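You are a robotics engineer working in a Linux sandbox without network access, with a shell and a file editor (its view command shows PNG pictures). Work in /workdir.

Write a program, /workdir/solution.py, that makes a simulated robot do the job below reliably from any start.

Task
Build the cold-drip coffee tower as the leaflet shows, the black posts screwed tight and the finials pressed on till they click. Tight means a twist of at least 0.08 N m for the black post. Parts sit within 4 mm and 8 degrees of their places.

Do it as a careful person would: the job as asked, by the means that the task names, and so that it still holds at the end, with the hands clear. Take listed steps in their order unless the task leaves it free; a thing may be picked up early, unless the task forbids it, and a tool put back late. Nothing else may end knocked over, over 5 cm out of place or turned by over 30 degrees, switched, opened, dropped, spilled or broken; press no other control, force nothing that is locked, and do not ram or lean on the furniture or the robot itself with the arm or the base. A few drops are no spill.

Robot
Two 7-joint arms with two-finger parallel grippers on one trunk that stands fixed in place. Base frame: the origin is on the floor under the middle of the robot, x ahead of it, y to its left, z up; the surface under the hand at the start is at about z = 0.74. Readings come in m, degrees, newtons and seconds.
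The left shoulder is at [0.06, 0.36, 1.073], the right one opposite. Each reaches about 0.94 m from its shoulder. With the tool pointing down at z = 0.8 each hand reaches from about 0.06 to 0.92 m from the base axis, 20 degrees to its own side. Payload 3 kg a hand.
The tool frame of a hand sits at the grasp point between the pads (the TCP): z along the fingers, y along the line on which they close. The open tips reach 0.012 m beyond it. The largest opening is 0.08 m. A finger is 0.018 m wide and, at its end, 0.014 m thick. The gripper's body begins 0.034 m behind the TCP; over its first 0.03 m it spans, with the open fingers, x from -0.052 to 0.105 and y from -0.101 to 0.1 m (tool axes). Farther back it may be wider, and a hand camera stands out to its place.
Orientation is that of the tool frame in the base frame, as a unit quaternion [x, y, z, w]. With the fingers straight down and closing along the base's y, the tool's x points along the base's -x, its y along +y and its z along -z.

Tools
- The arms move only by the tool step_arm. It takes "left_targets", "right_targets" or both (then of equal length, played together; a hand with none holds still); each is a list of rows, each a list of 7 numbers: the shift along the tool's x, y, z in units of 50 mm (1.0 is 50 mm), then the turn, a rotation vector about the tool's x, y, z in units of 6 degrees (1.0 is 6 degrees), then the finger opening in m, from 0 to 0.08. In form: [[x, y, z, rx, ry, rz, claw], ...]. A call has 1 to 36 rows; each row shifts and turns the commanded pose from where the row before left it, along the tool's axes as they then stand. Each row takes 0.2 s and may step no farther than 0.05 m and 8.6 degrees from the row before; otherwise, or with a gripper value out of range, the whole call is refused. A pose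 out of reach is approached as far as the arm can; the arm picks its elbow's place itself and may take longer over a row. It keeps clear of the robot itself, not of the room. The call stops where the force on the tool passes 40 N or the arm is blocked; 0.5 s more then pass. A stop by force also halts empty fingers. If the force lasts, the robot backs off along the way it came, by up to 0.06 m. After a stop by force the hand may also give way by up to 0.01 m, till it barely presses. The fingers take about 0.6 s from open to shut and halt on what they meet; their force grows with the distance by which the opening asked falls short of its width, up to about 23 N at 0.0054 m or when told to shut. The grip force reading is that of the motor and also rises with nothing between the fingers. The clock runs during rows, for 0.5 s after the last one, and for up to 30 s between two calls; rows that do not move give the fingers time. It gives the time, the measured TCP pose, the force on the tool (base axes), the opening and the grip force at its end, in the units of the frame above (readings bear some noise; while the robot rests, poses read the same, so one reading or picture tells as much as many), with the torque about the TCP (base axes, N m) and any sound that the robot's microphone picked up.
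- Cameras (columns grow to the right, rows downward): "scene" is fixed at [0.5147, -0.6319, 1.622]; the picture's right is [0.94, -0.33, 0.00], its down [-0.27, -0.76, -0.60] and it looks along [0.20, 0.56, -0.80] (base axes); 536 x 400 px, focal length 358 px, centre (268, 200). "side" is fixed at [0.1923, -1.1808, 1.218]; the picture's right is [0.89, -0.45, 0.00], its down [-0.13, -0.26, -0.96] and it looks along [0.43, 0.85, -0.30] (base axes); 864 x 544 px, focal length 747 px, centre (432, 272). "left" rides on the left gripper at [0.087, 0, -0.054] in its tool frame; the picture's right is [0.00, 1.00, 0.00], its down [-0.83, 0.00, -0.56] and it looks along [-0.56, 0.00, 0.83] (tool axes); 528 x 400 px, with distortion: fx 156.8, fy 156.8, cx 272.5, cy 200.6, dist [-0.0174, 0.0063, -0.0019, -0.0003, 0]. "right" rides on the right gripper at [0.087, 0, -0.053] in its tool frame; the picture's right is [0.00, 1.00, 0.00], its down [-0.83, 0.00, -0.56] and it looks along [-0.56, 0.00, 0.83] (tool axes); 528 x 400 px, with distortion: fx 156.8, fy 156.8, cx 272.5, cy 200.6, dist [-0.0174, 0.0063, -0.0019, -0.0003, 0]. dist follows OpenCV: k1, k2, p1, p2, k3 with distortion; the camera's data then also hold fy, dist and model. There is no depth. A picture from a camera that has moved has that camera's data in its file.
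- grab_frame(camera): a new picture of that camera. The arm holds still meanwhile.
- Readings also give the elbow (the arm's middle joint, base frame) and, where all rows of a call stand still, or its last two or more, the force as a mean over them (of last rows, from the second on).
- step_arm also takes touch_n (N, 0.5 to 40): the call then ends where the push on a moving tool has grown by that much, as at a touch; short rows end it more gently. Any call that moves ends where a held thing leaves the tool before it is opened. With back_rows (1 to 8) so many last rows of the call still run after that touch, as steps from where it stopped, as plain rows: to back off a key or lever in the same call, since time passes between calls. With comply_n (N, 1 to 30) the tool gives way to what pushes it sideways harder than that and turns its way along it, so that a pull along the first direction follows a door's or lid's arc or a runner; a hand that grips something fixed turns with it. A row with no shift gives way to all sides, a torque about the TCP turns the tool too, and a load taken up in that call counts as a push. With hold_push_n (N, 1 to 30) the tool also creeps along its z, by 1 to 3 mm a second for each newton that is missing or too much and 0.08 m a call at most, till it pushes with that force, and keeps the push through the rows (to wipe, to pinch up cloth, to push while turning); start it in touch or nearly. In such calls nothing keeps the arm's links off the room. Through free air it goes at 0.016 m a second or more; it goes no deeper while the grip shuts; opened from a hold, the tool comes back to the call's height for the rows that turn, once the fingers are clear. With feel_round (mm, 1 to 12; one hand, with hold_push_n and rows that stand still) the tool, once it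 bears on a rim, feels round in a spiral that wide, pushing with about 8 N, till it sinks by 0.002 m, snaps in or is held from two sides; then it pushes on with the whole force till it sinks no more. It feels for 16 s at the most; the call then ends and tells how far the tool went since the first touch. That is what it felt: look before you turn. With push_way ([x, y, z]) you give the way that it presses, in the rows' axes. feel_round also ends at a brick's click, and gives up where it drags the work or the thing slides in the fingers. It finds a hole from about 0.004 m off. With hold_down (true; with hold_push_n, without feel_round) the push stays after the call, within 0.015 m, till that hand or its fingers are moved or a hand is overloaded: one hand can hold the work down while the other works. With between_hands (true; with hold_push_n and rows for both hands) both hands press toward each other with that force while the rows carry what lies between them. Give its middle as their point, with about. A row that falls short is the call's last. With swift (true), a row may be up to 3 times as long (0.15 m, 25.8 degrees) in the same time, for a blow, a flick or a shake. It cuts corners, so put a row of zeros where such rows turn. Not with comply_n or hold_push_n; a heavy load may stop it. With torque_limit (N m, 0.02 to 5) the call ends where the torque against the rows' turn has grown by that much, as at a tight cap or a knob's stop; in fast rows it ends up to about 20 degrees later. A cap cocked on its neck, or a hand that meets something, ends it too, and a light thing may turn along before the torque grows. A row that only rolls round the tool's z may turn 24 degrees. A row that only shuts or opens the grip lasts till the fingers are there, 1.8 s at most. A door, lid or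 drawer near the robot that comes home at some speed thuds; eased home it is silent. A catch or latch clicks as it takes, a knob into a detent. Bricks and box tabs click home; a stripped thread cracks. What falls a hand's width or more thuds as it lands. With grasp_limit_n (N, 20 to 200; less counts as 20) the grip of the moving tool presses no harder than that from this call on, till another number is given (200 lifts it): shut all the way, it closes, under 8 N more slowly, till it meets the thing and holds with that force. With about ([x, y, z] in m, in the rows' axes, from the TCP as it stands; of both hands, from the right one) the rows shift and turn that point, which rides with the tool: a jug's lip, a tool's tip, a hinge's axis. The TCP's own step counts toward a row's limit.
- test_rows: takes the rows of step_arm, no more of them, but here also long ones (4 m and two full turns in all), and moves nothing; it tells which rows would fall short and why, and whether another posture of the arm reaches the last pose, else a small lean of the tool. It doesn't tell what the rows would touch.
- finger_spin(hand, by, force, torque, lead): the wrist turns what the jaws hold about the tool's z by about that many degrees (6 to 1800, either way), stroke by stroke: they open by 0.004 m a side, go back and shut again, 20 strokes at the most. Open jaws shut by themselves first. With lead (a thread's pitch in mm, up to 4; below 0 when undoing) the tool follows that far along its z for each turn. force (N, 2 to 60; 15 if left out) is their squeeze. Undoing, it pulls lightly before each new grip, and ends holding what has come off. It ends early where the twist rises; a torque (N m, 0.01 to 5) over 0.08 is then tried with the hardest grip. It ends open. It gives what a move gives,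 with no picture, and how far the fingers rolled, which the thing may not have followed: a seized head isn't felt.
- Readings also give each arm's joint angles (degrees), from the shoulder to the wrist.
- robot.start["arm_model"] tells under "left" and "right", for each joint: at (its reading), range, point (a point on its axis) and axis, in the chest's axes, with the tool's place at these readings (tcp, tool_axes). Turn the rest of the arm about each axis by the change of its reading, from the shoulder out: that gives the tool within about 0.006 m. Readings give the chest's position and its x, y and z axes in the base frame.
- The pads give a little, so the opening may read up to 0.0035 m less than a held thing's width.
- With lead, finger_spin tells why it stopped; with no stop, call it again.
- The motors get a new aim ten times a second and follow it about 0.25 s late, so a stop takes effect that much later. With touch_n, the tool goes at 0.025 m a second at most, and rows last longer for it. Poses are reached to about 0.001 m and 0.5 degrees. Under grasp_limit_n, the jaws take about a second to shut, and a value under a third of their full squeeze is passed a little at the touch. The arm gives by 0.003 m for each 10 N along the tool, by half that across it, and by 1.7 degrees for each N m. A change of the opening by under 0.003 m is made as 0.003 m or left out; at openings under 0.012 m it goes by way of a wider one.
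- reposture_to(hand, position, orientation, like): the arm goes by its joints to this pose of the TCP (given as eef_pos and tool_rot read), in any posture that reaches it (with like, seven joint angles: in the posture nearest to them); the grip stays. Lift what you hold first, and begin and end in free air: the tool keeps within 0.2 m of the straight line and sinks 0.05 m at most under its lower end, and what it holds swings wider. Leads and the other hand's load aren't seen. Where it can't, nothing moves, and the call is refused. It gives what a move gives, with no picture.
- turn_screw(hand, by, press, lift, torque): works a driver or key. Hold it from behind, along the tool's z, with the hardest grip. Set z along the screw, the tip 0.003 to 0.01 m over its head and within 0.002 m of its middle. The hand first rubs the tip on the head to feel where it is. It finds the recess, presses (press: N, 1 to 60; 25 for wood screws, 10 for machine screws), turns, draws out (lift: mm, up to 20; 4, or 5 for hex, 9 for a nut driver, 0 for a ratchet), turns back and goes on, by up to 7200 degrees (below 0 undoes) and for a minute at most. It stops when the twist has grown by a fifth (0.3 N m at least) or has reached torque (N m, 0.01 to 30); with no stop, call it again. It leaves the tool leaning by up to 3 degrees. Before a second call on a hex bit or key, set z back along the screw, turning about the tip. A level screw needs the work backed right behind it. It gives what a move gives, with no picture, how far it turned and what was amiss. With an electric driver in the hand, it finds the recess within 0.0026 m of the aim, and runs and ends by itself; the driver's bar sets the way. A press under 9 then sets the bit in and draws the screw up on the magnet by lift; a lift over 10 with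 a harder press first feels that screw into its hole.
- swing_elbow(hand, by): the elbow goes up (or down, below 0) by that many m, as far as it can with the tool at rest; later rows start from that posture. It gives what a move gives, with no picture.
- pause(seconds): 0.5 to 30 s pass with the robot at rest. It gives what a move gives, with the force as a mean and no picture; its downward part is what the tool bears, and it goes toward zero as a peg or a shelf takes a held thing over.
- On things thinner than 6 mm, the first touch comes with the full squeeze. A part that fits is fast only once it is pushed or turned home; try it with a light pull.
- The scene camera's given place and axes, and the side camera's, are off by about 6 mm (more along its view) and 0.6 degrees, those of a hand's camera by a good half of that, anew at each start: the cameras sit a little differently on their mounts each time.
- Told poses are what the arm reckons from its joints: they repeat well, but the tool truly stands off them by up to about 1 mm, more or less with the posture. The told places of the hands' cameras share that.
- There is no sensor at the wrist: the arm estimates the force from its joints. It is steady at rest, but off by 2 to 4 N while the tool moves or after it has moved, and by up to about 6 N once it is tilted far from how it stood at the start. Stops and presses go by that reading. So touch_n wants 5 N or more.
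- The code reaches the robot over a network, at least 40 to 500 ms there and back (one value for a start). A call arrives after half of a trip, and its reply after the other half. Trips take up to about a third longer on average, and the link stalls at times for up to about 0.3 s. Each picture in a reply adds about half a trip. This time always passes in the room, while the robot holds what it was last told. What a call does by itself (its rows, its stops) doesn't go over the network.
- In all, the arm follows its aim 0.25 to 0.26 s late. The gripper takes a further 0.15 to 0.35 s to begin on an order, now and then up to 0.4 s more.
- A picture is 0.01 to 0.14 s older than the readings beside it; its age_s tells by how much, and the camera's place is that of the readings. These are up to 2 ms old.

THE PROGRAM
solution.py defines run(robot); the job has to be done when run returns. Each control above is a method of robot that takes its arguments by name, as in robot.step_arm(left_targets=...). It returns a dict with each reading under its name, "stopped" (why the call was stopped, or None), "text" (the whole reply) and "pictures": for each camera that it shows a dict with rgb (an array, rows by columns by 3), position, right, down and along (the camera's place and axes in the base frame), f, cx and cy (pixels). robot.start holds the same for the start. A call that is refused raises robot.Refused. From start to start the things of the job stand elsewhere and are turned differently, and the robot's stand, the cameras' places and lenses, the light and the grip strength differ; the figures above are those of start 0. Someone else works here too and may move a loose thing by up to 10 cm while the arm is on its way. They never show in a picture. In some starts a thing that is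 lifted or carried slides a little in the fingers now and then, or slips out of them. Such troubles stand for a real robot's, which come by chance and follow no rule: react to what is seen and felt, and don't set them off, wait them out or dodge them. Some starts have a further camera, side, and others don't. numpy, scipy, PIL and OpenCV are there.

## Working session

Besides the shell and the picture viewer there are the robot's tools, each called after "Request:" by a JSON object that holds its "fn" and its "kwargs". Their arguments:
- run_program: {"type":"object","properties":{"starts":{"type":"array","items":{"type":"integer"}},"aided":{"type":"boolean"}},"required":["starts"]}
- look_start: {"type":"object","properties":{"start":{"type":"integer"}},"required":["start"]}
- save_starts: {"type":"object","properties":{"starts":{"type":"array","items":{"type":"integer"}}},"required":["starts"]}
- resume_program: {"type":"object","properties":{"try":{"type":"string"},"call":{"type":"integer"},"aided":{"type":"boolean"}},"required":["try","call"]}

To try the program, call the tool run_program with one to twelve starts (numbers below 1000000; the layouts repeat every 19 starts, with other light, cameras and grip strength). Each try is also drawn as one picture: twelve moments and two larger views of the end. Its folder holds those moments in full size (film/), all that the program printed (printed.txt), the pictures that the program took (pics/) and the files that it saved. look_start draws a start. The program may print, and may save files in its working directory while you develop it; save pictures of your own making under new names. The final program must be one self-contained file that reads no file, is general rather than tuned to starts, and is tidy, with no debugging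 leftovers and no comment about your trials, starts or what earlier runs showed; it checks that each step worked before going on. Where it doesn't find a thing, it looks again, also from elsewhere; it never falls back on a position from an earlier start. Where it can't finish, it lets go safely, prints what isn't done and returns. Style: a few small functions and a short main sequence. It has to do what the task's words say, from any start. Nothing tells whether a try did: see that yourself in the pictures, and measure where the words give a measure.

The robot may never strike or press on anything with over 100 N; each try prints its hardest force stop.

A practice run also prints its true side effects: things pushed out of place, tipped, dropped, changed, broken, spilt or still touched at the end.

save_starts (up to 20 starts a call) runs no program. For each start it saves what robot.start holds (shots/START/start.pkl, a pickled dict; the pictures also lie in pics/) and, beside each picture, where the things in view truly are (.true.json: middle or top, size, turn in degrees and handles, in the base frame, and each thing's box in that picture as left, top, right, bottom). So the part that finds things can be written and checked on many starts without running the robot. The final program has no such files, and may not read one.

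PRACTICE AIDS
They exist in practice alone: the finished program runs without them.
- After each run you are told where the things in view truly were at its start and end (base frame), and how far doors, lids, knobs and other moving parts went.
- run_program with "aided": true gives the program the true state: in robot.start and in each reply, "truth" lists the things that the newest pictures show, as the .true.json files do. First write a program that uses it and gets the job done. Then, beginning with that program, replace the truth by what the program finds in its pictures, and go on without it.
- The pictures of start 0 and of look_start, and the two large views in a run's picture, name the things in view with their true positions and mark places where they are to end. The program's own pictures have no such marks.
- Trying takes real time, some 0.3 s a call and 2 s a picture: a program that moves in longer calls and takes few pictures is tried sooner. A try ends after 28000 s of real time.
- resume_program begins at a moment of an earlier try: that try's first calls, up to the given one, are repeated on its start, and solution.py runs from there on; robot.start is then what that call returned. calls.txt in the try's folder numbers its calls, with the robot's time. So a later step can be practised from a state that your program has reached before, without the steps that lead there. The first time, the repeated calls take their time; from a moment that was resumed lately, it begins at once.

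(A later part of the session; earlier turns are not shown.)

```bash
cd /workdir && sed -n 381,760p src/g_job.py; cat src/zdev.py
```

```text
             + 10 * (bench.edges[0] + radius + 0.05 - spots[:, 0]).clip(0))
    usable = free > 0.01
    if keep_clear:
        usable &= distances(spots, *keep_clear) > DISC.radius + 0.018 + radius
    lean = 0 if standing(part.pose) else 180 if upended(part.pose) else RIGHTING.get(part.kind, 0)
    pose = resting(part.kind, np.zeros(3), part.pose.yaw, lean)
    return best_few((cost, pose.shifted(spot)) for cost, spot in zip(costs[usable], spots[usable]))


def lying_places(bench, part):
    """Poses in which a part could lie so that its hand can take it slantwise by its top end, with their costs."""
    kind, hand, room, places = part.kind, bench.hand_for(part.kind), bench.room([part]), []
    lean = (UPENDED if upended(part.pose) else LYING)[kind]
    level, spots = resting(kind, np.zeros(3), 0, lean), table_spots(bench, part, SHAPES[kind].height / 2, 0.03)
    _, (slantwise,) = next(holds(Part(kind, resting(kind, np.zeros(3), 0, LYING[kind])), PITCHES[-1]))
    for spot, yaw in itertools.product(spots[beside(spots, room.columns).min(1) > 0.02], range(0, 360, 30)):
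        pose, tool = upright(spot, yaw) @ level, upright(spot, yaw) @ slantwise
        if hand.reaches(tool) and gap(spot, part.pose.p) < 0.45:
            outline = np.array(columns_of(kind, pose))
            free = np.min(beside(outline, room.columns) - outline[:, 2:3])
            if free > 0.008:
                places.append((awkwardness(hand, tool, room, GRIPS[kind].width + 0.018) + 3 * gap(spot, part.pose.p)
                               + 20 * max(0, 0.03 - free) + 12 * max(0, bench.edges[0] + 0.2 - spot[0]), pose))
    return best_few(places)


def move_aside(bench, part, keep_clear=()):
    """Sets a part down on a better spot, off the stretch keep_clear, and as near to upright as can be done."""
    room, kind, places = bench.room([part]), part.kind, []
    if kind != 'needle':
        places += standing_places(bench, part, keep_clear)
    if not standing(part.pose):
        detour = (-12 if upended(part.pose) else 5) + sum(cost for cost, _ in places[:1])
        places += [(detour + cost, pose) for cost, pose in lying_places(bench, part)]
    plans = [(plan_carry(hand, part, target, room), cost) for cost, target in places for hand in bench.hands]
    plan, _ = min(plans, key=lambda entry: entry[0].cost + entry[1], default=(NO_PLAN, 0))
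    note('aside', kind, plan)
    if plan.cost > BLOCKED + 5:
        raise Stuck(f'there is no way to move the {kind}')
    hand, target = plan.hand, plan.put @ plan.take.inverse() @ part.pose
    carry(bench, part, plan, 0.02 if standing(part.pose) else 0.04)
    for _ in range(3):
        look_at_load(hand)
        tool = tool_for(hand, target)
        if (tool.inverse() @ hand.pose).lean < 3:
            break
        hand.go(hand.drawn_in(tool.shifted(UP * 0.04)))
    height = lower(hand, tool, 0.01)
    note('down', kind, hand, height)
    part.pose = hand.pose @ hand.load.pose
    part.pose = upright(at_height(part.pose.p, TABLE), part.pose.yaw) if standing(target) else part.pose
    bench.parts.append(part)
    let_go(hand)
    if abs(height) > 0.005 or min(target.lean, abs(target.lean - LYING.get(kind, 0))) > 5:
        bench.lose(part, 'has to be looked at anew')


def within_reach(bench):
    """Whether the left hand can screw on all posts, and the right hand fill the tower."""
    studs = [bench.base.pose.apply(POST_CIRCLE * heading(corner)) for corner in CORNERS]
    return (max(gap(stud, bench.left.shoulder) for stud in studs) < 0.795
            and gap(bench.base.pose.p, bench.right.shoulder) < 0.78)


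def in_the_way(bench, site):
    """The parts that the base would meet on its way to the site."""
    def meets(part):
        columns = np.array(columns_of(part.kind, part.pose) + [(*part.pose.p[:2], 0.03, 0)] * (part.kind in RACKED))
        return np.min(distances(columns, bench.base.pose.p, site) - columns[:, 2]) < DISC.radius + 0.015
    return list(filter(meets, bench.parts))


def choose_site(bench):
    """The nearest place for the base within both hands' reach, with few and movable things in the way."""
    here = bench.base.pose.p

    def cost(site):
        return (gap(site, here) + 0.01 * sum(gap(part.pose.p, site) < 0.15 for part in bench.parts)
                + sum(9 if part.kind in RACKED else 0.04 for part in in_the_way(bench, site)))
    sites = [site for site in here + grid(0.24, 0.01) if 0.66 < gap(site, bench.left.shoulder) < 0.725
             and gap(site, bench.right.shoulder) < 0.76 and site[0] > bench.edges[0] + 0.11]
    for site in sorted(sites, key=cost):
        if all(part.kind not in RACKED and standing_places(bench, part, (here, site))
               for part in in_the_way(bench, site)):
            return site
    raise Stuck('there is no room to bring the base within reach')


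def slide_base(bench, site):
    """Draws the base to the site by a stud, if possible by one that leads the way."""
    base = bench.base
    shift, room, plans = site - base.pose.p, bench.room([base]), []
    for hand, corner, yaw in itertools.product(bench.hands, CORNERS, range(0, 360, 15)):
        arm = base.pose.R @ heading(corner)
        ends = [tool_pose(base.pose.p + POST_CIRCLE * arm + UP * GRIPS['base'].height + way, yaw) for way in (0, shift)]
        if all(hand.reaches(end) for end in ends):
            cost = max(awkwardness(hand, ends[0].shifted(share * shift), room) for share in (0, 0.33, 0.67, 1))
            plans.append(Plan(cost + 20 * (np.linalg.norm(shift) - arm @ shift), hand, *ends))
    if not plans:
        raise Stuck('the base is out of reach')
    plan = min(plans, key=lambda plan: plan.cost)
    note('slide', 'base', plan)
    take(bench, base, plan)
    start = plan.hand.pose
    plan.hand.move(start.shifted(shift), step=0.005, touch_n=20)
    note('slid', 'base', plan.hand, 0)
    base.pose = base.pose.shifted(at_height(plan.hand.pose.p - start.p, 0))
    plan.hand.grip(0.018)
    plan.hand.rise(0.04)
    find_tower(bench, base.pose.p)


def bring_base_near(bench):
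    for _ in range(8):
        if within_reach(bench):
            return
        site = choose_site(bench)
        blocking = in_the_way(bench, site)
        if blocking:
            tallest = max(blocking, key=lambda part: SHAPES[part.kind].height)
            if not uncover(bench, tallest):
                move_aside(bench, tallest, (bench.base.pose.p, site))
        else:
            slide_base(bench, site)
    raise Stuck('the base does not get within reach')


def room_at(bench, number, part):
    """What will stand round the part at a later step."""
    done = {kind for kind, _ in STEPS[:number]} - {kind for kind, _ in STEPS[number:]}
    return bench.room([part] + [other for other in bench.parts if other.kind in done], STEPS[:number])


def plan_step(bench, part, number):
    kind, seat = STEPS[number]
    if standing(part.pose):
        pitches = PITCHES[:1 if kind in UPRIGHT_ONLY else 4]
    else:
        pitches = PITCHES if kind == 'needle' else ()
    return plan_carry(bench.hand_for(kind), part, bench.base.pose @ seat, room_at(bench, number, part),
                      GRIPS[kind].entry, pitches)


def assign(bench, kind, now):
    """Which of the like parts serves best for which of the steps to come: (step, part, plan) for each."""
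    numbers = [number for number in range(now, len(STEPS)) if STEPS[number][0] == kind]
    plans = {(number, part): plan_step(bench, part, number) for number in numbers for part in bench.of_kind(kind)}
    pairs = min((list(zip(numbers, order)) for order in itertools.permutations(bench.of_kind(kind))),
                key=lambda pairs: sum(min(plans[pair].cost, 99) * 0.9 ** rank for rank, pair in enumerate(pairs)))
    return [(*pair, plans[pair]) for pair in pairs]


def taking_cost(bench, part, number=None):
    room = bench.room([part]) if number is None else room_at(bench, number, part)
    return min(plan_carry(hand, part, None, room).cost for hand in bench.hands)


def schedule_moves(bench, now):
    """Marks the parts that had better be moved before the growing tower gets in their way."""
    for kind in {part.kind for part in bench.parts if part.move_before is None} - set(RACKED):
        for turn_comes, part, plan in assign(bench, kind, now):
            part.move_before = -1
            if plan.cost > FAIR and standing(part.pose):
                costs = {number: taking_cost(bench, part, number) for number in range(now, turn_comes + 1)}
                least = min(costs.values())
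                if least < costs[turn_comes] - 0.5:
                    part.move_before = max(number for number, cost in costs.items() if cost < least + 0.2)


def neighbours_in_the_way(bench, part):
    """The fewest standing parts that have to go before a hand can get at this one."""
    movable = [other for other in bench.parts if other is not part and other.kind != 'needle' and standing(other.pose)]
    fixed, opening, options = above_floor(bench.room([part] + movable), part), GRIPS[part.kind].width + 0.018, []
    alone = {other: fixed._replace(columns=np.array(columns_of(other.kind, other.pose))) for other in movable}
    for hand, pitch in itertools.product(bench.hands, PITCHES[::2]):
        for tool in (tool for _, takes in holds(part, pitch) for tool in takes[::2]):
            if hand.reaches(tool) and awkwardness(hand, tool, fixed, opening) < FAIR:
                options.append([other for other in movable if clearance(hand, tool, alone[other], opening) < 0.004])
    return min(options, key=len, default=[])


def uncover(bench, part):
    """Moves the neighbours that keep the hands from a part, and tells whether there were any."""
    for count in range(4):
        blocking = neighbours_in_the_way(bench, part) if taking_cost(bench, part) > 9 else []
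        if not blocking:
            break
        move_aside(bench, min(blocking, key=lambda other: taking_cost(bench, other)),
                   (part.pose.p, top_end(part.kind, part.pose)))
    return count > 0


def make_ready(bench, number):
    """Moves and rights parts till this step's part can be fetched, and gives the part and the plan for it."""
    kind = STEPS[number][0]
    if number == 0:
        bring_base_near(bench)
    schedule_moves(bench, number)
    for part in [part for part in bench.parts if part.move_before == number]:
        with contextlib.suppress(Stuck):
            uncover(bench, part)
            move_aside(bench, part)
        part.move_before = -1
    if not bench.of_kind(kind):
        find_part(bench, kind, bench.base.pose.p)
    for _ in range(8):
        _, part, plan = assign(bench, kind, number)[0]
        note('plan', kind, plan)
        if plan.cost < FAIR + 2 * (not standing(part.pose)):
            return part, plan
        if uncover(bench, part):
            continue
        if not standing(part.pose) or not part.moved and kind not in RACKED and taking_cost(bench, part) < plan.cost - 2:
            part.moved = standing(part.pose)
            move_aside(bench, part)
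        elif plan.cost < BLOCKED:
            return part, plan
        else:
            break
    raise Stuck(f'there is no safe way to fetch the {kind}')


# ---------------------------------------------------------------- building

SEARCH = np.array([(0, 0), (0, 0), (-1.8, 0), (1.8, 0), (0, 1.8), (0, -1.8), (-3.5, 0), (3.5, 0)]) * MM


def follow_tower(bench, view):
    """Measures where the tower stands, as this view's hand sees it."""
    result = locate(tower_of(bench.built), [bench.base.pose], grid(0.009, 0.0015), [view], [0.003, 0.003, 0, 0, 0, 3])
    note('tower', 'base', result, bench.base.pose)
    if result.support < 0.3:
        bench.lose(bench.base, 'is not where it was')
    bench.base.pose = result.pose


def seat_part(bench, hand, seat):
    """Lowers the held part onto its seat. Where it catches, looks again and tries a little to each side."""
    grip = GRIPS[hand.load.kind]
    for x, y in SEARCH:
        follow_tower(bench, look_at_load(hand))
        tool = tool_for(hand, bench.base.pose @ seat)
        height = lower(hand, tool.shifted(turn(UP * tool.yaw) @ [x, y, 0]), grip.entry)
        note('down', hand.load.kind, hand, height)
        if height < grip.slack:
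            return
        over = tool.shifted(UP * (grip.entry + 0.012))
        hand.go(Pose(at_height(hand.pose.p, over.p[2]), tool.R), over.shifted(0.012 * heading(tool.yaw)), step=0.006)
    raise Trouble(f'the {hand.load.kind} does not go into its place')


def screw_tight(bench, hand, seat):
    """Turns a post that rests on its stud till the twist rises, with the fingers along it."""
    if hand.pose.lean < 178:
        post = hand.load
        let_go(hand)
        hand.go(tool_pose(seat.apply(UP * 0.15), hand.pose.yaw))
        hand.move(tool_pose(seat.apply(UP * 0.104), hand.pose.yaw), step=0.005, touch_n=10)
        hand.grip(0)
        hand.load = post
    for _ in range(4):
        if 'torque' in str(hand.read(bench.robot.finger_spin(hand=hand.side, by=1800, force=20, torque=0.12, lead=1))):
            return
    let_go(hand)
    raise Stuck('the black post does not get tight')


def shows_in_place(bench, number, views):
    follow_tower(bench, views[-1])
    result, seat = on_tower(bench, number, views, 0.006), bench.base.pose @ STEPS[number][1]
    note('check', STEPS[number][0], result, seat)
    return result.support > CLEARLY and np.linalg.norm(result.pose.p - seat.p) < 0.004


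def seen_in_place(bench, hand, number):
    """Whether a step's part sits on its seat, as seen from where the hand let go of it or from other sides."""
    kind, seat = STEPS[number]
    target = bench.base.pose @ seat
    if gap(hand.pose.p, target.p) < 0.06:
        hand.grip(OPEN)
        if shows_in_place(bench, number, [hand.look()]):
            return True
    return shows_in_place(bench, number, look_round(bench, target.p, top_of(kind, target) + 0.05, 2))


def press_finial(bench, seat):
    """Presses the finial straight down till it clicks."""
    hand, tool = point_at(bench, bench.top_on('finial', seat))
    for force in (24, 29, 34):
        hand.go(tool.shifted(UP * 0.006))
        stopped = hand.move(tool.shifted(-UP * 0.027), step=0.0012, touch_n=force)
        note('pressed', hand.heard, hand, hand.pose.p[2] - tool.p[2])
        hand.rise(0.02 if stopped else 0.045)
        if 'snap' in bench.left.heard + bench.right.heard:
            return
    raise Stuck('the finial does not click')


def install(bench, number):
    """One step of the leaflet. After trouble, a part that is on its seat already stays there.
    The filter hardly shows in the cup, so it is felt for."""
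    kind, seat = STEPS[number]
    hand = bench.hand_for(kind)
    if len(bench.built) == number:
        carry(bench, *make_ready(bench, number), GRIPS[kind].entry + 0.012)
        bench.left.heard = bench.right.heard = ''
        seat_part(bench, hand, seat)
        if kind == 'black post':
            screw_tight(bench, hand, bench.base.pose @ seat)
        bench.built.append((kind, seat))
        let_go(hand)
    if not (felt_at(bench, bench.top_on(kind, seat)) if kind == 'filter' else seen_in_place(bench, hand, number)):
        bench.built.pop()
        bench.lose(Part(kind, bench.base.pose @ seat), 'is not in its place')
    if kind == 'finial':
        press_finial(bench, seat)


def free_hands(bench):
    """Returns what the hands hold, and draws empty fingers up and open."""
    for hand in bench.hands:
        if hand.load:
            put_down(bench, hand)
        elif hand.claw < OPEN:
            hand.grip(hand.opening + 0.012)
            hand.rise(0.035)
        hand.claw = OPEN


def persist(bench, action, *arguments):
    """Finds again what has been lost and carries an action out, anew after any trouble."""
    for attempt in range(16):
        try:
            if attempt:
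                free_hands(bench)
            while bench.lost:
                kind, near = bench.lost[0]
                find_tower(bench, near) if kind == 'base' else find_part(bench, kind, near)
                bench.lost.pop(0)
            return action(bench, *arguments)
        except Trouble as trouble:
            print(f'Trying again: {trouble}.')
    raise Stuck('the same step keeps going wrong')


def withdraw(bench):
    """Frees the hands and parks them."""
    for _ in range(3):
        try:
            free_hands(bench)
            for hand in bench.hands:
                park(bench, hand)
            return
        except (Trouble, bench.robot.Refused) as trouble:
            print(f'The hands are not clear yet: {trouble}.')


def run(robot):
    bench = Bench(robot)
    try:
        persist(bench, survey)
        note('survey', '', bench)
        for number in range(len(STEPS)):
            persist(bench, install, number)
    except (Stuck, Trouble, robot.Refused) as reason:
        print(f'Stopped: {reason}. Not done:', ', '.join(kind for kind, _ in STEPS[len(bench.built):]))
    withdraw(bench)


# ================================================================ development harness
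import sys, pickle, time, traceback
np.set_printoptions(precision=1, suppress=True, linewidth=200)
NAME={'tower base':'base','three-armed shelf':'shelf','brass finial':'finial','ceramic filter':'filter','sprinkler plate':'sprinkler','flask lid':'lid','drip needle':'needle','small carafe':'carafe','grounds cup':'cup','water flask':'flask','black post':'black post','brass post':'brass post'}
REC={'pics':[],'fits':[],'truth':[],'states':{},'arms':[]}
class Proxy:
    def __init__(s,r): s.r=r; s.start=r.start; s.Refused=r.Refused; s.n=0; s.truth=r.start.get('truth',[]); s.clock=0
    def __getattr__(s,name):
        def call(**kw):
            rep=getattr(s.r,name)(**kw); s.n+=1; s.clock=rep.get('clock',s.clock)
            if 'truth' in rep: s.truth=rep['truth'] if isinstance(rep['truth'],list) else rep['truth'].get('things',[])
            if name=='grab_frame':
                s.clock=s.clock
                REC['pics'].append(dict(rep['pictures'][kw['camera']],rgb=cv2.imencode('.png',np.asarray(rep['pictures'][kw['camera']]['rgb']))[1],call=s.n,side=kw['camera'],truth=s.truth)); rep['pictures'][kw['camera']]['no']=len(REC['pics'])-1
            else:
                REC['arms'].append((s.n,s.clock,name,*[np.r_[rep[a+'_eef_pos'],rep[a+'_tool_rot'],rep[a+'_elbow'],rep[a+'_joint angles'],rep[a+'_force'],rep[a+'_ft_torque'],rep[a+'_opening'],rep[a+'_grip_force']] for a in('left','right')]))
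                extra={k:v for k,v in rep.items() if not k.startswith(('left','right','chest')) and k not in('text','clock','pictures','truth','stopped','taken','stops so far') and not k.startswith('stopped in')}
                why=rep['stopped']
                if why and 'as much as was asked' in why: why='T'
                if why or extra: print('   #%d %.0fs'%(s.n,s.clock),name,(why or '')[:150],extra)
            return rep
        return call
def tpose(t):
    p=np.array([*t['centre'][:2],t['foot_top_z'][0]]); k=NAME[t['name']]
    if k=='shelf': p-=0.016*heading(t['yaw']+90)
    return upright(p,t['yaw']+90)
def vs_truth(kind,pose):
    c=[t for t in PX.truth if NAME.get(t['name'])==kind]
    if not c: return ''
    t=min(c,key=lambda t:np.linalg.norm(t['centre']-middle(kind,pose))); q=tpose(t)
    if t['tilt']>5 or pose.lean>5:
        e=middle(kind,pose)-t['centre']
        return 'miderr %s lean %.0f true %s'%(e*1e3,pose.lean,t['tilt']) if np.linalg.norm(e)<.06 else 'lean %.0f'%pose.lean
    if np.linalg.norm(q.p-pose.p)>0.04: return ''
    return 'err %s tilt %s'%((pose.p-q.p)*1e3,t['tilt'])+(' yaw %.1f'%wrap(pose.yaw-q.yaw,120) if kind in('base','shelf') else '')
_view=View.__init__
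def _vinit(s,picture,camera,tool,opening):
    _view(s,picture,camera,tool,opening); REC['pics'][picture['no']].update(tool=(tool.p,tool.R),open=opening,camera=(camera.p,camera.R))
View.__init__=_vinit
def note(tag,kind,*a):
    h='#%d %.0fs %s %s'%(PX.n,PX.clock,tag,kind)
    if a and isinstance(a[0],Fit):
        d=a[1].inverse()@a[0].pose; REC['fits'].append((len(REC['pics'])-1,tag,kind,(a[1].p,a[1].R),(a[0].pose.p,a[0].pose.R),a[0].support))
        print(h,'pic',len(REC['pics'])-1,'sup %.2f'%a[0].support,'moved',(a[0].pose.p-a[1].p)*1e3,turn_of(d.R),vs_truth(kind,a[2] if len(a)>2 else a[0].pose))
    elif a and isinstance(a[0],Hand):
        hd=a[0]; print(h,'f',hd.force,'open %.1f'%(hd.opening*1e3),'height %.1f'%(a[1]*1e3))
    elif a and isinstance(a[0],Plan):
        p=a[0]; print('=====',h,'cost %.2f'%p.cost,p.hand and p.hand.side,*(('take',p.take.p*1e3,'yaw %.0f pitch %.0f'%(p.take.yaw,180-p.take.lean),'put',p.put.p*1e3,'yaw %.0f pitch %.0f'%(p.put.yaw,180-p.put.lean)) if p.take and p.put else ()))
    elif a and isinstance(a[0],Bench):
        b=a[0]; REC['states']['survey']=dict(edges=b.edges,parts=[(p.kind,p.pose.p,p.pose.R) for p in [b.base]+b.parts]); print(h,np.array(b.edges)*1e3,[(hd.mount.p*1e3,turn_of(hd.mount.R),hd.offset*1e3) for hd in (b.left,b.right)])
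        for p in [b.base]+b.parts: print('     ',p.kind,p.pose.p*1e3,'%.0f'%p.pose.yaw,vs_truth(p.kind,p.pose))
    else: print(h,*a)
_run=run
def run(robot):
    global PX
    out=sys.stdout; sys.stdout=open('log.txt','w',buffering=1); PX=Proxy(robot); t0=time.time()
    try: _run(PX)
    except Exception: traceback.print_exc(file=sys.stdout); print('FAILED',traceback.format_exc().split('\n')[-2][:150],file=out)
    finally:
        print('wall %.0f sim %.0f calls %d'%(time.time()-t0,PX.clock,PX.n))
        import resource; print('peak MB',resource.getrusage(0).ru_maxrss//1024)
        pickle.dump(REC,open('rec.pkl','wb')); sys.stdout=out
_install=install
def install(bench,number):
    REC['states'][number,PX.n]=dict(edges=bench.edges,walls=bench.walls,fixtures=bench.fixtures,built=len(bench.built),parts=[(p.kind,p.pose.p,p.pose.R) for p in [bench.base]+bench.parts])
    try: return _install(bench,number)
    except Stuck:
        REC['states']['stuck']=dict(edges=bench.edges,walls=bench.walls,fixtures=bench.fixtures,built=len(bench.built),parts=[(p.kind,p.pose.p,p.pose.R) for p in [bench.base]+bench.parts]); raise
```

```bash
cd /workdir && ls runs | tail -14; grep -v '^   #' runs/019_start177/log.txt | tail -n +22 | head -70 | cut -c1-230; cat t54.py
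```

```text
018_start174
018_start175
019_start176
019_start177
019_start178
019_start179
019_start180
019_start181
019_start182
019_start183
019_start184
019_start185
019_start186
019_start187
      sprinkler [582.3 -85.3 740. ] 0 err [0.3 0.7 0. ] tilt 0
      filter [ 643.8 -219.7  740. ] 0 err [-0.2  0.3  0. ] tilt 0
===== #42 79s aside sprinkler cost 0.00 right take [582.3 -85.3 759. ] yaw 30 pitch 0 put [ 562.3 -265.3  759. ] yaw 0 pitch 0
#46 114s take sprinkler pic 20 sup 0.63 moved [-0.6 -0.1  0. ] [0. 0. 0.] err [-0.3  0.7  0. ] tilt 0
#52 126s held sprinkler pic 21 sup 0.75 moved [ 0.2 -0.1 -0.6] [-0.2  0.4 -0. ] err [ 0.3  0.1 -0.2] tilt 0
#54 129s down sprinkler f [-0.4  1.1  1.2] open 56.0 height -0.4
===== #56 132s slide base cost 0.99 right take [755.9 -23.  775. ] yaw 30 pitch 0 put [625.9   7.  775. ] yaw 30 pitch 0
#58 135s take base pic 22 sup 0.80 moved [ 0.4 -0.1  0. ] [ 0.   0.  -0.2] err [0.1 0.3 0. ] tilt 0 yaw -0.5
#62 147s slid base f [ 5.2 -2.5  0.2] open 5.8 height 0.0
#68 157s found base pic 24 sup 0.81 moved [26.2 25.1  0. ] [ 0.   0.  32.6] err [-0.1  0.3  0. ] tilt 0 yaw 0.1
===== #68 157s plan black post cost 0.25 left take [621.1 284.3 852. ] yaw -20 pitch 0 put [740.3   5.4 860. ] yaw -30 pitch 0
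#71 170s take black post pic 25 sup 0.86 moved [0.6 0.  0. ] [0. 0. 0.] err [0.6 0.3 0. ] tilt 0
#77 182s held black post pic 26 sup 0.97 moved [-0.2 -0.2  0.2] [-0.3  0.1 -0. ] err [-0.3  0.3  0. ] tilt 1
#77 182s tower base pic 26 sup 0.81 moved [1.1 0.  0. ] [ 0.   0.  -0.2] err [1.  0.3 0. ] tilt 0 yaw -0.1
#79 186s down black post f [-1.1  1.7 -0.2] open 15.2 height 4.1
#85 287s tower base pic 27 sup 0.70 moved [0.1 0.  0. ] [0. 0. 0.] err [0.1 0.3 0. ] tilt 0 yaw -0.0
#85 287s check black post pic 27 sup 0.64 moved [0.1 0.  0.1] [ 0.  0. -0.] err [0.6 0.3 0.1] tilt 0
===== #85 287s plan black post cost 0.31 left take [679.7 298.2 852. ] yaw -20 pitch 0 put [630.7   5.4 860. ] yaw -30 pitch 0
#88 298s take black post pic 28 sup 0.84 moved [0.5 0.7 0. ] [0. 0. 0.] err [1.2 0.9 0. ] tilt 0
#94 311s held black post pic 29 sup 0.84 moved [0.5 0.1 0.1] [-0.2 -0.1  0. ] err [ 0.9  0.6 -0.1] tilt 0
#94 311s tower base pic 29 sup 0.90 moved [ 0.6 -0.3  0. ] [0.  0.  0.4] err [0.7 0.1 0. ] tilt 0 yaw 0.3
#96 315s down black post f [-2.4  1.9  1.4] open 15.2 height 4.4
#102 416s tower base pic 30 sup 0.88 moved [-1.8  1.6  0. ] [ 0.   0.  -0.6] err [ 0.9 -0.3  0. ] tilt 0 yaw -0.3
#102 416s check black post pic 30 sup 0.93 moved [0.1 0.1 0.1] [0. 0. 0.] err [0.7 0.1 0.1] tilt 0
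===== #102 416s plan black post cost 0.36 left take [738.1 312.3 852. ] yaw 70 pitch 0 put [684.5 -89.3 860. ] yaw -90 pitch 0
#105 427s take black post pic 31 sup 0.83 moved [-0.5  1.1  0. ] [0. 0. 0.] 
Trying again: the black post has slipped in the fingers.
#122 465s guess black post pic 34 sup 0.49 moved [0. 0. 0.] [0. 0. 0.] lean 89
#126 484s found black post pic 36 sup 0.39 moved [-57.5 -96.6 -10. ] [-175.3    0.2   -2.3] lean 92
#126 484s guess black post pic 36 sup 0.49 moved [0. 0. 0.] [0. 0. 0.] lean 91
#130 494s found black post pic 38 sup 0.39 moved [ 5.6  6.1 -1.1] [ 2.5 -6.7 -0.1] lean 85
#136 508s guess black post pic 41 sup 0.47 moved [0. 0. 0.] [0. 0. 0.] lean 88
#140 526s found black post pic 43 sup 0.46 moved [   0.2 -136.4    0.6] [-176.5    0.     3.7] lean 89
#140 526s guess black post pic 43 sup 0.46 moved [0. 0. 0.] [0. 0. 0.] lean 92
#144 537s found black post pic 45 sup 0.39 moved [ 3.5 -5.5 -4.6] [ 7.2 -3.9 -0.1] lean 88
#151 556s guess black post pic 48 sup 0.45 moved [0. 0. 0.] [0. 0. 0.] lean 91
#155 572s found black post pic 50 sup 0.37 moved [  59.5 -114.7  -13.9] [176.1  -0.5 -21. ] lean 76
#155 572s guess black post pic 50 sup 0.44 moved [0. 0. 0.] [0. 0. 0.] lean 92
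#160 590s found black post pic 52 sup 0.42 moved [ 94.5 115.8  -4.7] [-151.1   -0.7   -1.8] lean 90
#166 603s guess black post pic 55 sup 0.49 moved [0. 0. 0.] [0. 0. 0.] lean 86
#170 624s found black post pic 57 sup 0.40 moved [4.  7.  8.4] [-1.3  4.4  0. ] lean 91
#170 624s guess black post pic 57 sup 0.46 moved [0. 0. 0.] [0. 0. 0.] lean 91
#174 634s found black post pic 59 sup 0.41 moved [-1.2 -0.2  0.6] [-0.2 -0.1 -0. ] lean 90
#180 648s guess black post pic 62 sup 0.48 moved [0. 0. 0.] [0. 0. 0.] 
#184 666s found black post pic 64 sup 0.32 moved [ 20.4 -85.7  11.1] [-80.1  63.   78.5] lean 91
#184 666s guess black post pic 64 sup 0.46 moved [0. 0. 0.] [0. 0. 0.] lean 93
#188 677s found black post pic 66 sup 0.30 moved [-16.4  -7.3  14.6] [18.1  2.5  1.2] lean 95
#195 697s guess black post pic 69 sup 0.47 moved [0. 0. 0.] [0. 0. 0.] lean 96
#201 723s found black post pic 71 sup 0.33 moved [111.6  -1.6 -18.7] [ 88.5 -14.5  -5. ] miderr [-20.6  13.6 -52.6] lean 78 true 0
#201 723s guess black post pic 71 sup 0.45 moved [0. 0. 0.] [0. 0. 0.] err [-10.4  11.3  -8.1] tilt 0
#205 734s found black post pic 73 sup 0.89 moved [ 10.7 -11.2   8. ] [-0.2 -0.4 -0. ] err [ 0.3  0.1 -0.1] tilt 0
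===== #205 734s plan black post cost 0.75 left take [740.3   6.1 860. ] yaw -30 pitch 0 put [684.5 -89.3 860. ] yaw -90 pitch 0
#207 739s take black post pic 74 sup 0.90 moved [ 0.1 -0.1  0. ] [0. 0. 0.] err [0.5 0.1 0. ] tilt 0
#213 752s held black post pic 75 sup 0.20 moved [ 0.3  0.2 -1.3] [ 0.2 -0.  -0. ] miderr [-1.4  5.9 -0.7] lean 1 true 13
#213 752s tower base pic 75 sup 0.11 moved [-7.   6.6  0. ] [0.  0.  1.7] lean 0
Trying again: the base is not where it was.
#225 777s found base pic 77 sup 0.14 moved [ 12.  117.3   0. ] [ 0.   0.  48.4] lean 0
Trying again: the base is not to be seen.
#229 786s found base pic 79 sup 0.14 moved [ 14.1 115.2   0. ] [ 0.   0.  53.9] lean 0
Trying again: the base is not to be seen.
#233 794s found base pic 81 sup 0.13 moved [  2.4 117.7   0. ] [ 0.   0.  54.1] lean 0
Trying again: the base is not to be seen.
#237 803s found base pic 83 sup 0.14 moved [ 10.6 120.5   0. ] [ 0.   0.  48.1] lean 0
Trying again: the base is not to be seen.
#241 812s found base pic 85 sup 0.08 moved [  9.5 -21.    0. ] [ 0.  0. 48.] lean 0
Trying again: the base is not to be seen.
#245 821s found base pic 87 sup 0.14 moved [ 12.3 117.9   0. ] [ 0.   0.  48.6] lean 0
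Trying again: the base is not to be seen.
#249 830s found base pic 89 sup 0.14 moved [ 10.9 121.4   0. ] [ 0.  0. 48.] lean 0
Trying again: the base is not to be seen.
from dv import *
import sys
np.set_printoptions(precision=0,suppress=True,linewidth=200)
R=Rec(sys.argv[1]); a,b=int(sys.argv[2]),int(sys.argv[3]); side=3 if len(sys.argv)>4 and sys.argv[4]=='l' else 4
for r in R.R['arms']:
    if a<=r[0]<=b:
        x=r[side]; P=Pose(x[:3],Rotation.from_quat(x[3:7]).as_matrix()); print(r[0],'%.1f'%r[1],r[2][:6],x[:3]*1e3,'yaw %.0f pitch %.0f'%(P.yaw,180-P.lean),'F',x[17:20],'op %.1f'%(x[23]*1e3),'gf %.0f'%x[24],*(('elbow',x[7:10]*1e3,'j',x[10:17]) if len(sys.argv)>5 else ()))
```

```bash
cd /workdir && grep -v '^   #' runs/019_start186/log.txt | tail -n 32 | cut -c1-230
```

```text
#104 501s held carafe pic 30 sup 0.66 moved [ 0.  -0.7 -0.4] [0.  0.1 0. ] err [-0.1 -0.7  0.4] tilt 1
#104 501s tower base pic 30 sup 0.85 moved [-0.3 -0.1  0. ] [0.  0.  0.1] err [ 0.7 -0.3  0. ] tilt 0 yaw -0.4
#106 504s down carafe f [-0.7 -0.8 -0.5] open 47.5 height -0.4
#110 507s tower base pic 31 sup 0.78 moved [-0.3 -0.3  0. ] [ 0.   0.  -0.1] err [ 0.3 -0.6  0. ] tilt 0 yaw -0.5
#110 507s check carafe pic 31 sup 0.63 moved [-0.1 -0.3 -0.8] [ 0.  0. -0.] err [ 0.2 -0.9 -0.8] tilt 0
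===== #110 507s plan shelf cost 0.01 left take [548.5 110.8 753.5] yaw -25 pitch 0 put [628.9 -89.6 877.5] yaw -58 pitch 0
#115 517s take shelf pic 32 sup 0.79 moved [-0.7  0.9  0. ] [ 0.   0.  -0.1] err [0.1 0.4 0. ] tilt 0 yaw 0.4
#121 529s held shelf pic 33 sup 0.73 moved [ 0.4  0.8 -0.6] [-0.2 -0.3 -0.8] err [ 0.7  0.8 -0.2] tilt 0 yaw 0.1
#121 529s tower base pic 33 sup 0.81 moved [0.2 1.2 0. ] [0.  0.  0.4] err [0.6 0.7 0. ] tilt 0 yaw -0.1
#123 534s down shelf f [-0.7 -0.4  1.6] open 15.7 height -0.5
#127 537s tower base pic 34 sup 0.75 moved [ 0.3 -0.1 -0. ] [ 0.   0.  -0.1] err [ 0.9  0.5 -0. ] tilt 0 yaw -0.2
#127 537s check shelf pic 34 sup 0.73 moved [0.3 0.3 0.1] [ 0.  0. -0.] err [0.6 0.9 0.1] tilt 0 yaw -0.2
===== #127 537s plan cup cost 0.00 right take [ 525.7 -435.9  792. ] yaw -10 pitch 0 put [ 601.9 -105.5  912. ] yaw 22 pitch 0
#131 546s take cup pic 35 sup 0.73 moved [-0.8 -0.5  0. ] [0. 0. 0.] err [-0.1 -0.4  0. ] tilt 0
Trying again: the cup has slipped in the fingers.
#157 631s guess cup pic 44 sup 0.41 moved [0. 0. 0.] [0. 0. 0.] lean 180
#164 675s found cup pic 46 sup 0.32 moved [ 1.8  0.1 -2.6] [ 0.1  0.1 -0. ] lean 180
#184 743s guess cup pic 55 sup 0.49 moved [0. 0. 0.] [0. 0. 0.] lean 0
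#188 775s found cup pic 57 sup 0.29 moved [-34.4  29.1  46.3] [ 31.4  86.5 -31.2] lean 90
#202 827s guess cup pic 63 sup 0.41 moved [0. 0. 0.] [0. 0. 0.] lean 91
#208 875s found cup pic 65 sup 0.30 moved [ 45.1 -13.2  13.7] [-89.8   0.8  -2. ] lean 92
#208 875s guess cup pic 65 sup 0.36 moved [0. 0. 0.] [0. 0. 0.] lean 89
#213 889s found cup pic 67 sup 0.24 moved [-28.  -15.9  32.3] [-99.7  44.4 -98.2] lean 180
#220 906s guess cup pic 70 sup 0.37 moved [0. 0. 0.] [0. 0. 0.] lean 87
#224 941s found cup pic 72 sup 0.27 moved [-33.3 -33.8  -0.8] [96.1  2.2 -2.6] lean 90
#234 962s guess cup pic 75 sup 0.37 moved [0. 0. 0.] [0. 0. 0.] lean 93
#238 991s found cup pic 77 sup 0.21 moved [-33.9  51.5  11.6] [-172.3   -0.3   -5.5] lean 91
#247 1008s guess cup pic 80 sup 0.39 moved [0. 0. 0.] [0. 0. 0.] lean 94
#251 1040s found cup pic 82 sup 0.23 moved [-62.8 -17.9  -2.2] [-178.2    0.    -9.5] lean 92
Stopped: the cup is not to be found. Not done: cup, filter, sprinkler, brass post, brass post, brass post, shelf, finial, finial, finial, flask, lid, needle
wall 1594 sim 1045 calls 253
peak MB 435
```

```bash
cd /workdir && python t54.py 019_start177 102 118 l; echo; python t54.py 019_start186 128 142; grep -n '^   #1[01][0-9] ' runs/019_start177/log.txt | cut -c1-260; grep -n '^   #1[34][0-9] ' runs/019_start186/log.txt | cut -c1-260; ls runs/019_start186 runs/019_start186/film
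```

```text
103 422.3 step_a [ 681.  359. 1201.] yaw -0 pitch 0 F [ 0. -2. -2.] op 80.0 gf 0
104 426.6 step_a [739. 311. 916.] yaw 70 pitch 0 F [-1. -0. -1.] op 80.0 gf 0
106 428.6 step_a [737. 314. 899.] yaw 70 pitch 0 F [ 1. -1.  1.] op 33.2 gf 0
107 431.5 step_a [737. 314. 852.] yaw 70 pitch 0 F [0. 1. 1.] op 33.2 gf 0
108 432.8 step_a [737. 314. 852.] yaw 70 pitch 0 F [0. 1. 1.] op 15.2 gf 26
109 435.4 step_a [737. 314. 882.] yaw 70 pitch 0 F [-0. -1. -1.] op 16.0 gf 0
110 441.8 step_a [ 684. -102.  883.] yaw -90 pitch 0 F [ 0.  0. -1.] op 7.6 gf 26
111 442.7 step_a [ 684. -102.  883.] yaw -90 pitch 0 F [ 0.  0. -1.] op 7.6 gf 26
112 444.9 step_a [ 685. -101.  912.] yaw -90 pitch 0 F [-0.  0. -3.] op 7.6 gf 26
113 448.0 step_a [525.  78. 906.] yaw -30 pitch 0 F [ 1. -1. -2.] op 7.6 gf 26
114 452.5 step_a [525.  78. 836.] yaw -30 pitch 0 F [-0. -1. -1.] op 7.6 gf 26
115 453.7 step_a [525.  78. 836.] yaw -30 pitch 0 F [-0. -0. -1.] op 26.6 gf 0
116 454.8 step_a [524.  79. 870.] yaw -30 pitch 0 F [ 0. -1. -2.] op 26.6 gf 0
117 457.6 step_a [525.  78. 960.] yaw 19 pitch 0 F [ 0. -0. -2.] op 80.0 gf 0

128 542.4 step_a [ 681. -420. 1200.] yaw 0 pitch 0 F [-1. -0. -2.] op 79.9 gf 0
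129 543.2 step_a [ 681. -420. 1200.] yaw 0 pitch 0 F [-0. -0. -1.] op 79.9 gf 0
130 546.5 step_a [ 526. -436.  835.] yaw -10 pitch 0 F [-0. -0. -0.] op 79.9 gf 0
132 548.0 step_a [ 524. -436.  820.] yaw -10 pitch 0 F [-1. -1. -0.] op 75.9 gf 0
133 549.9 step_a [ 525. -436.  792.] yaw -10 pitch 0 F [-1. -1. -1.] op 75.9 gf 0
134 551.6 step_a [ 525. -436.  792.] yaw -10 pitch 0 F [-1. -1. -1.] op 57.8 gf 31
135 554.6 step_a [ 525. -437.  822.] yaw -10 pitch 0 F [-0.  0. -1.] op 57.8 gf 31
136 556.9 step_a [ 614. -332.  869.] yaw 2 pitch 0 F [-2. -1. -1.] op 0.0 gf 24
137 557.7 step_a [ 614. -332.  869.] yaw 2 pitch 0 F [-1. -1. -1.] op 0.0 gf 24
138 559.1 step_a [ 614. -332.  869.] yaw 2 pitch 0 F [-2. -0. -1.] op 69.9 gf 0
139 559.8 step_a [ 614. -332.  912.] yaw 2 pitch 0 F [-0. -1. -2.] op 69.9 gf 0
140 562.3 step_a [ 614. -332.  960.] yaw -47 pitch 0 F [-0.  0. -0.] op 79.9 gf 0
142 565.4 step_a [ 614. -332.  960.] yaw 33 pitch 0 F [-1. -0. -1.] op 79.9 gf 0
56:   #115 454s step_arm  {'heard': 'thud'}
57:   #116 455s step_arm  {'heard': 'thud'}
72:   #136 557s step_arm stopped in row 8 (right hand): the held thing left the tool; the commanded pose is now the measured one {}
runs/019_start186:
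calls.txt
film
film.png
log.txt
pics
printed.txt
rec.pkl
solution.py

runs/019_start186/film:
00_0s.png
01_17s.png
02_55s.png
03_75s.png
04_118s.png
05_230s.png
06_364s.png
07_501s.png
08_593s.png
09_703s.png
10_906s.png
11_1045s.png
```

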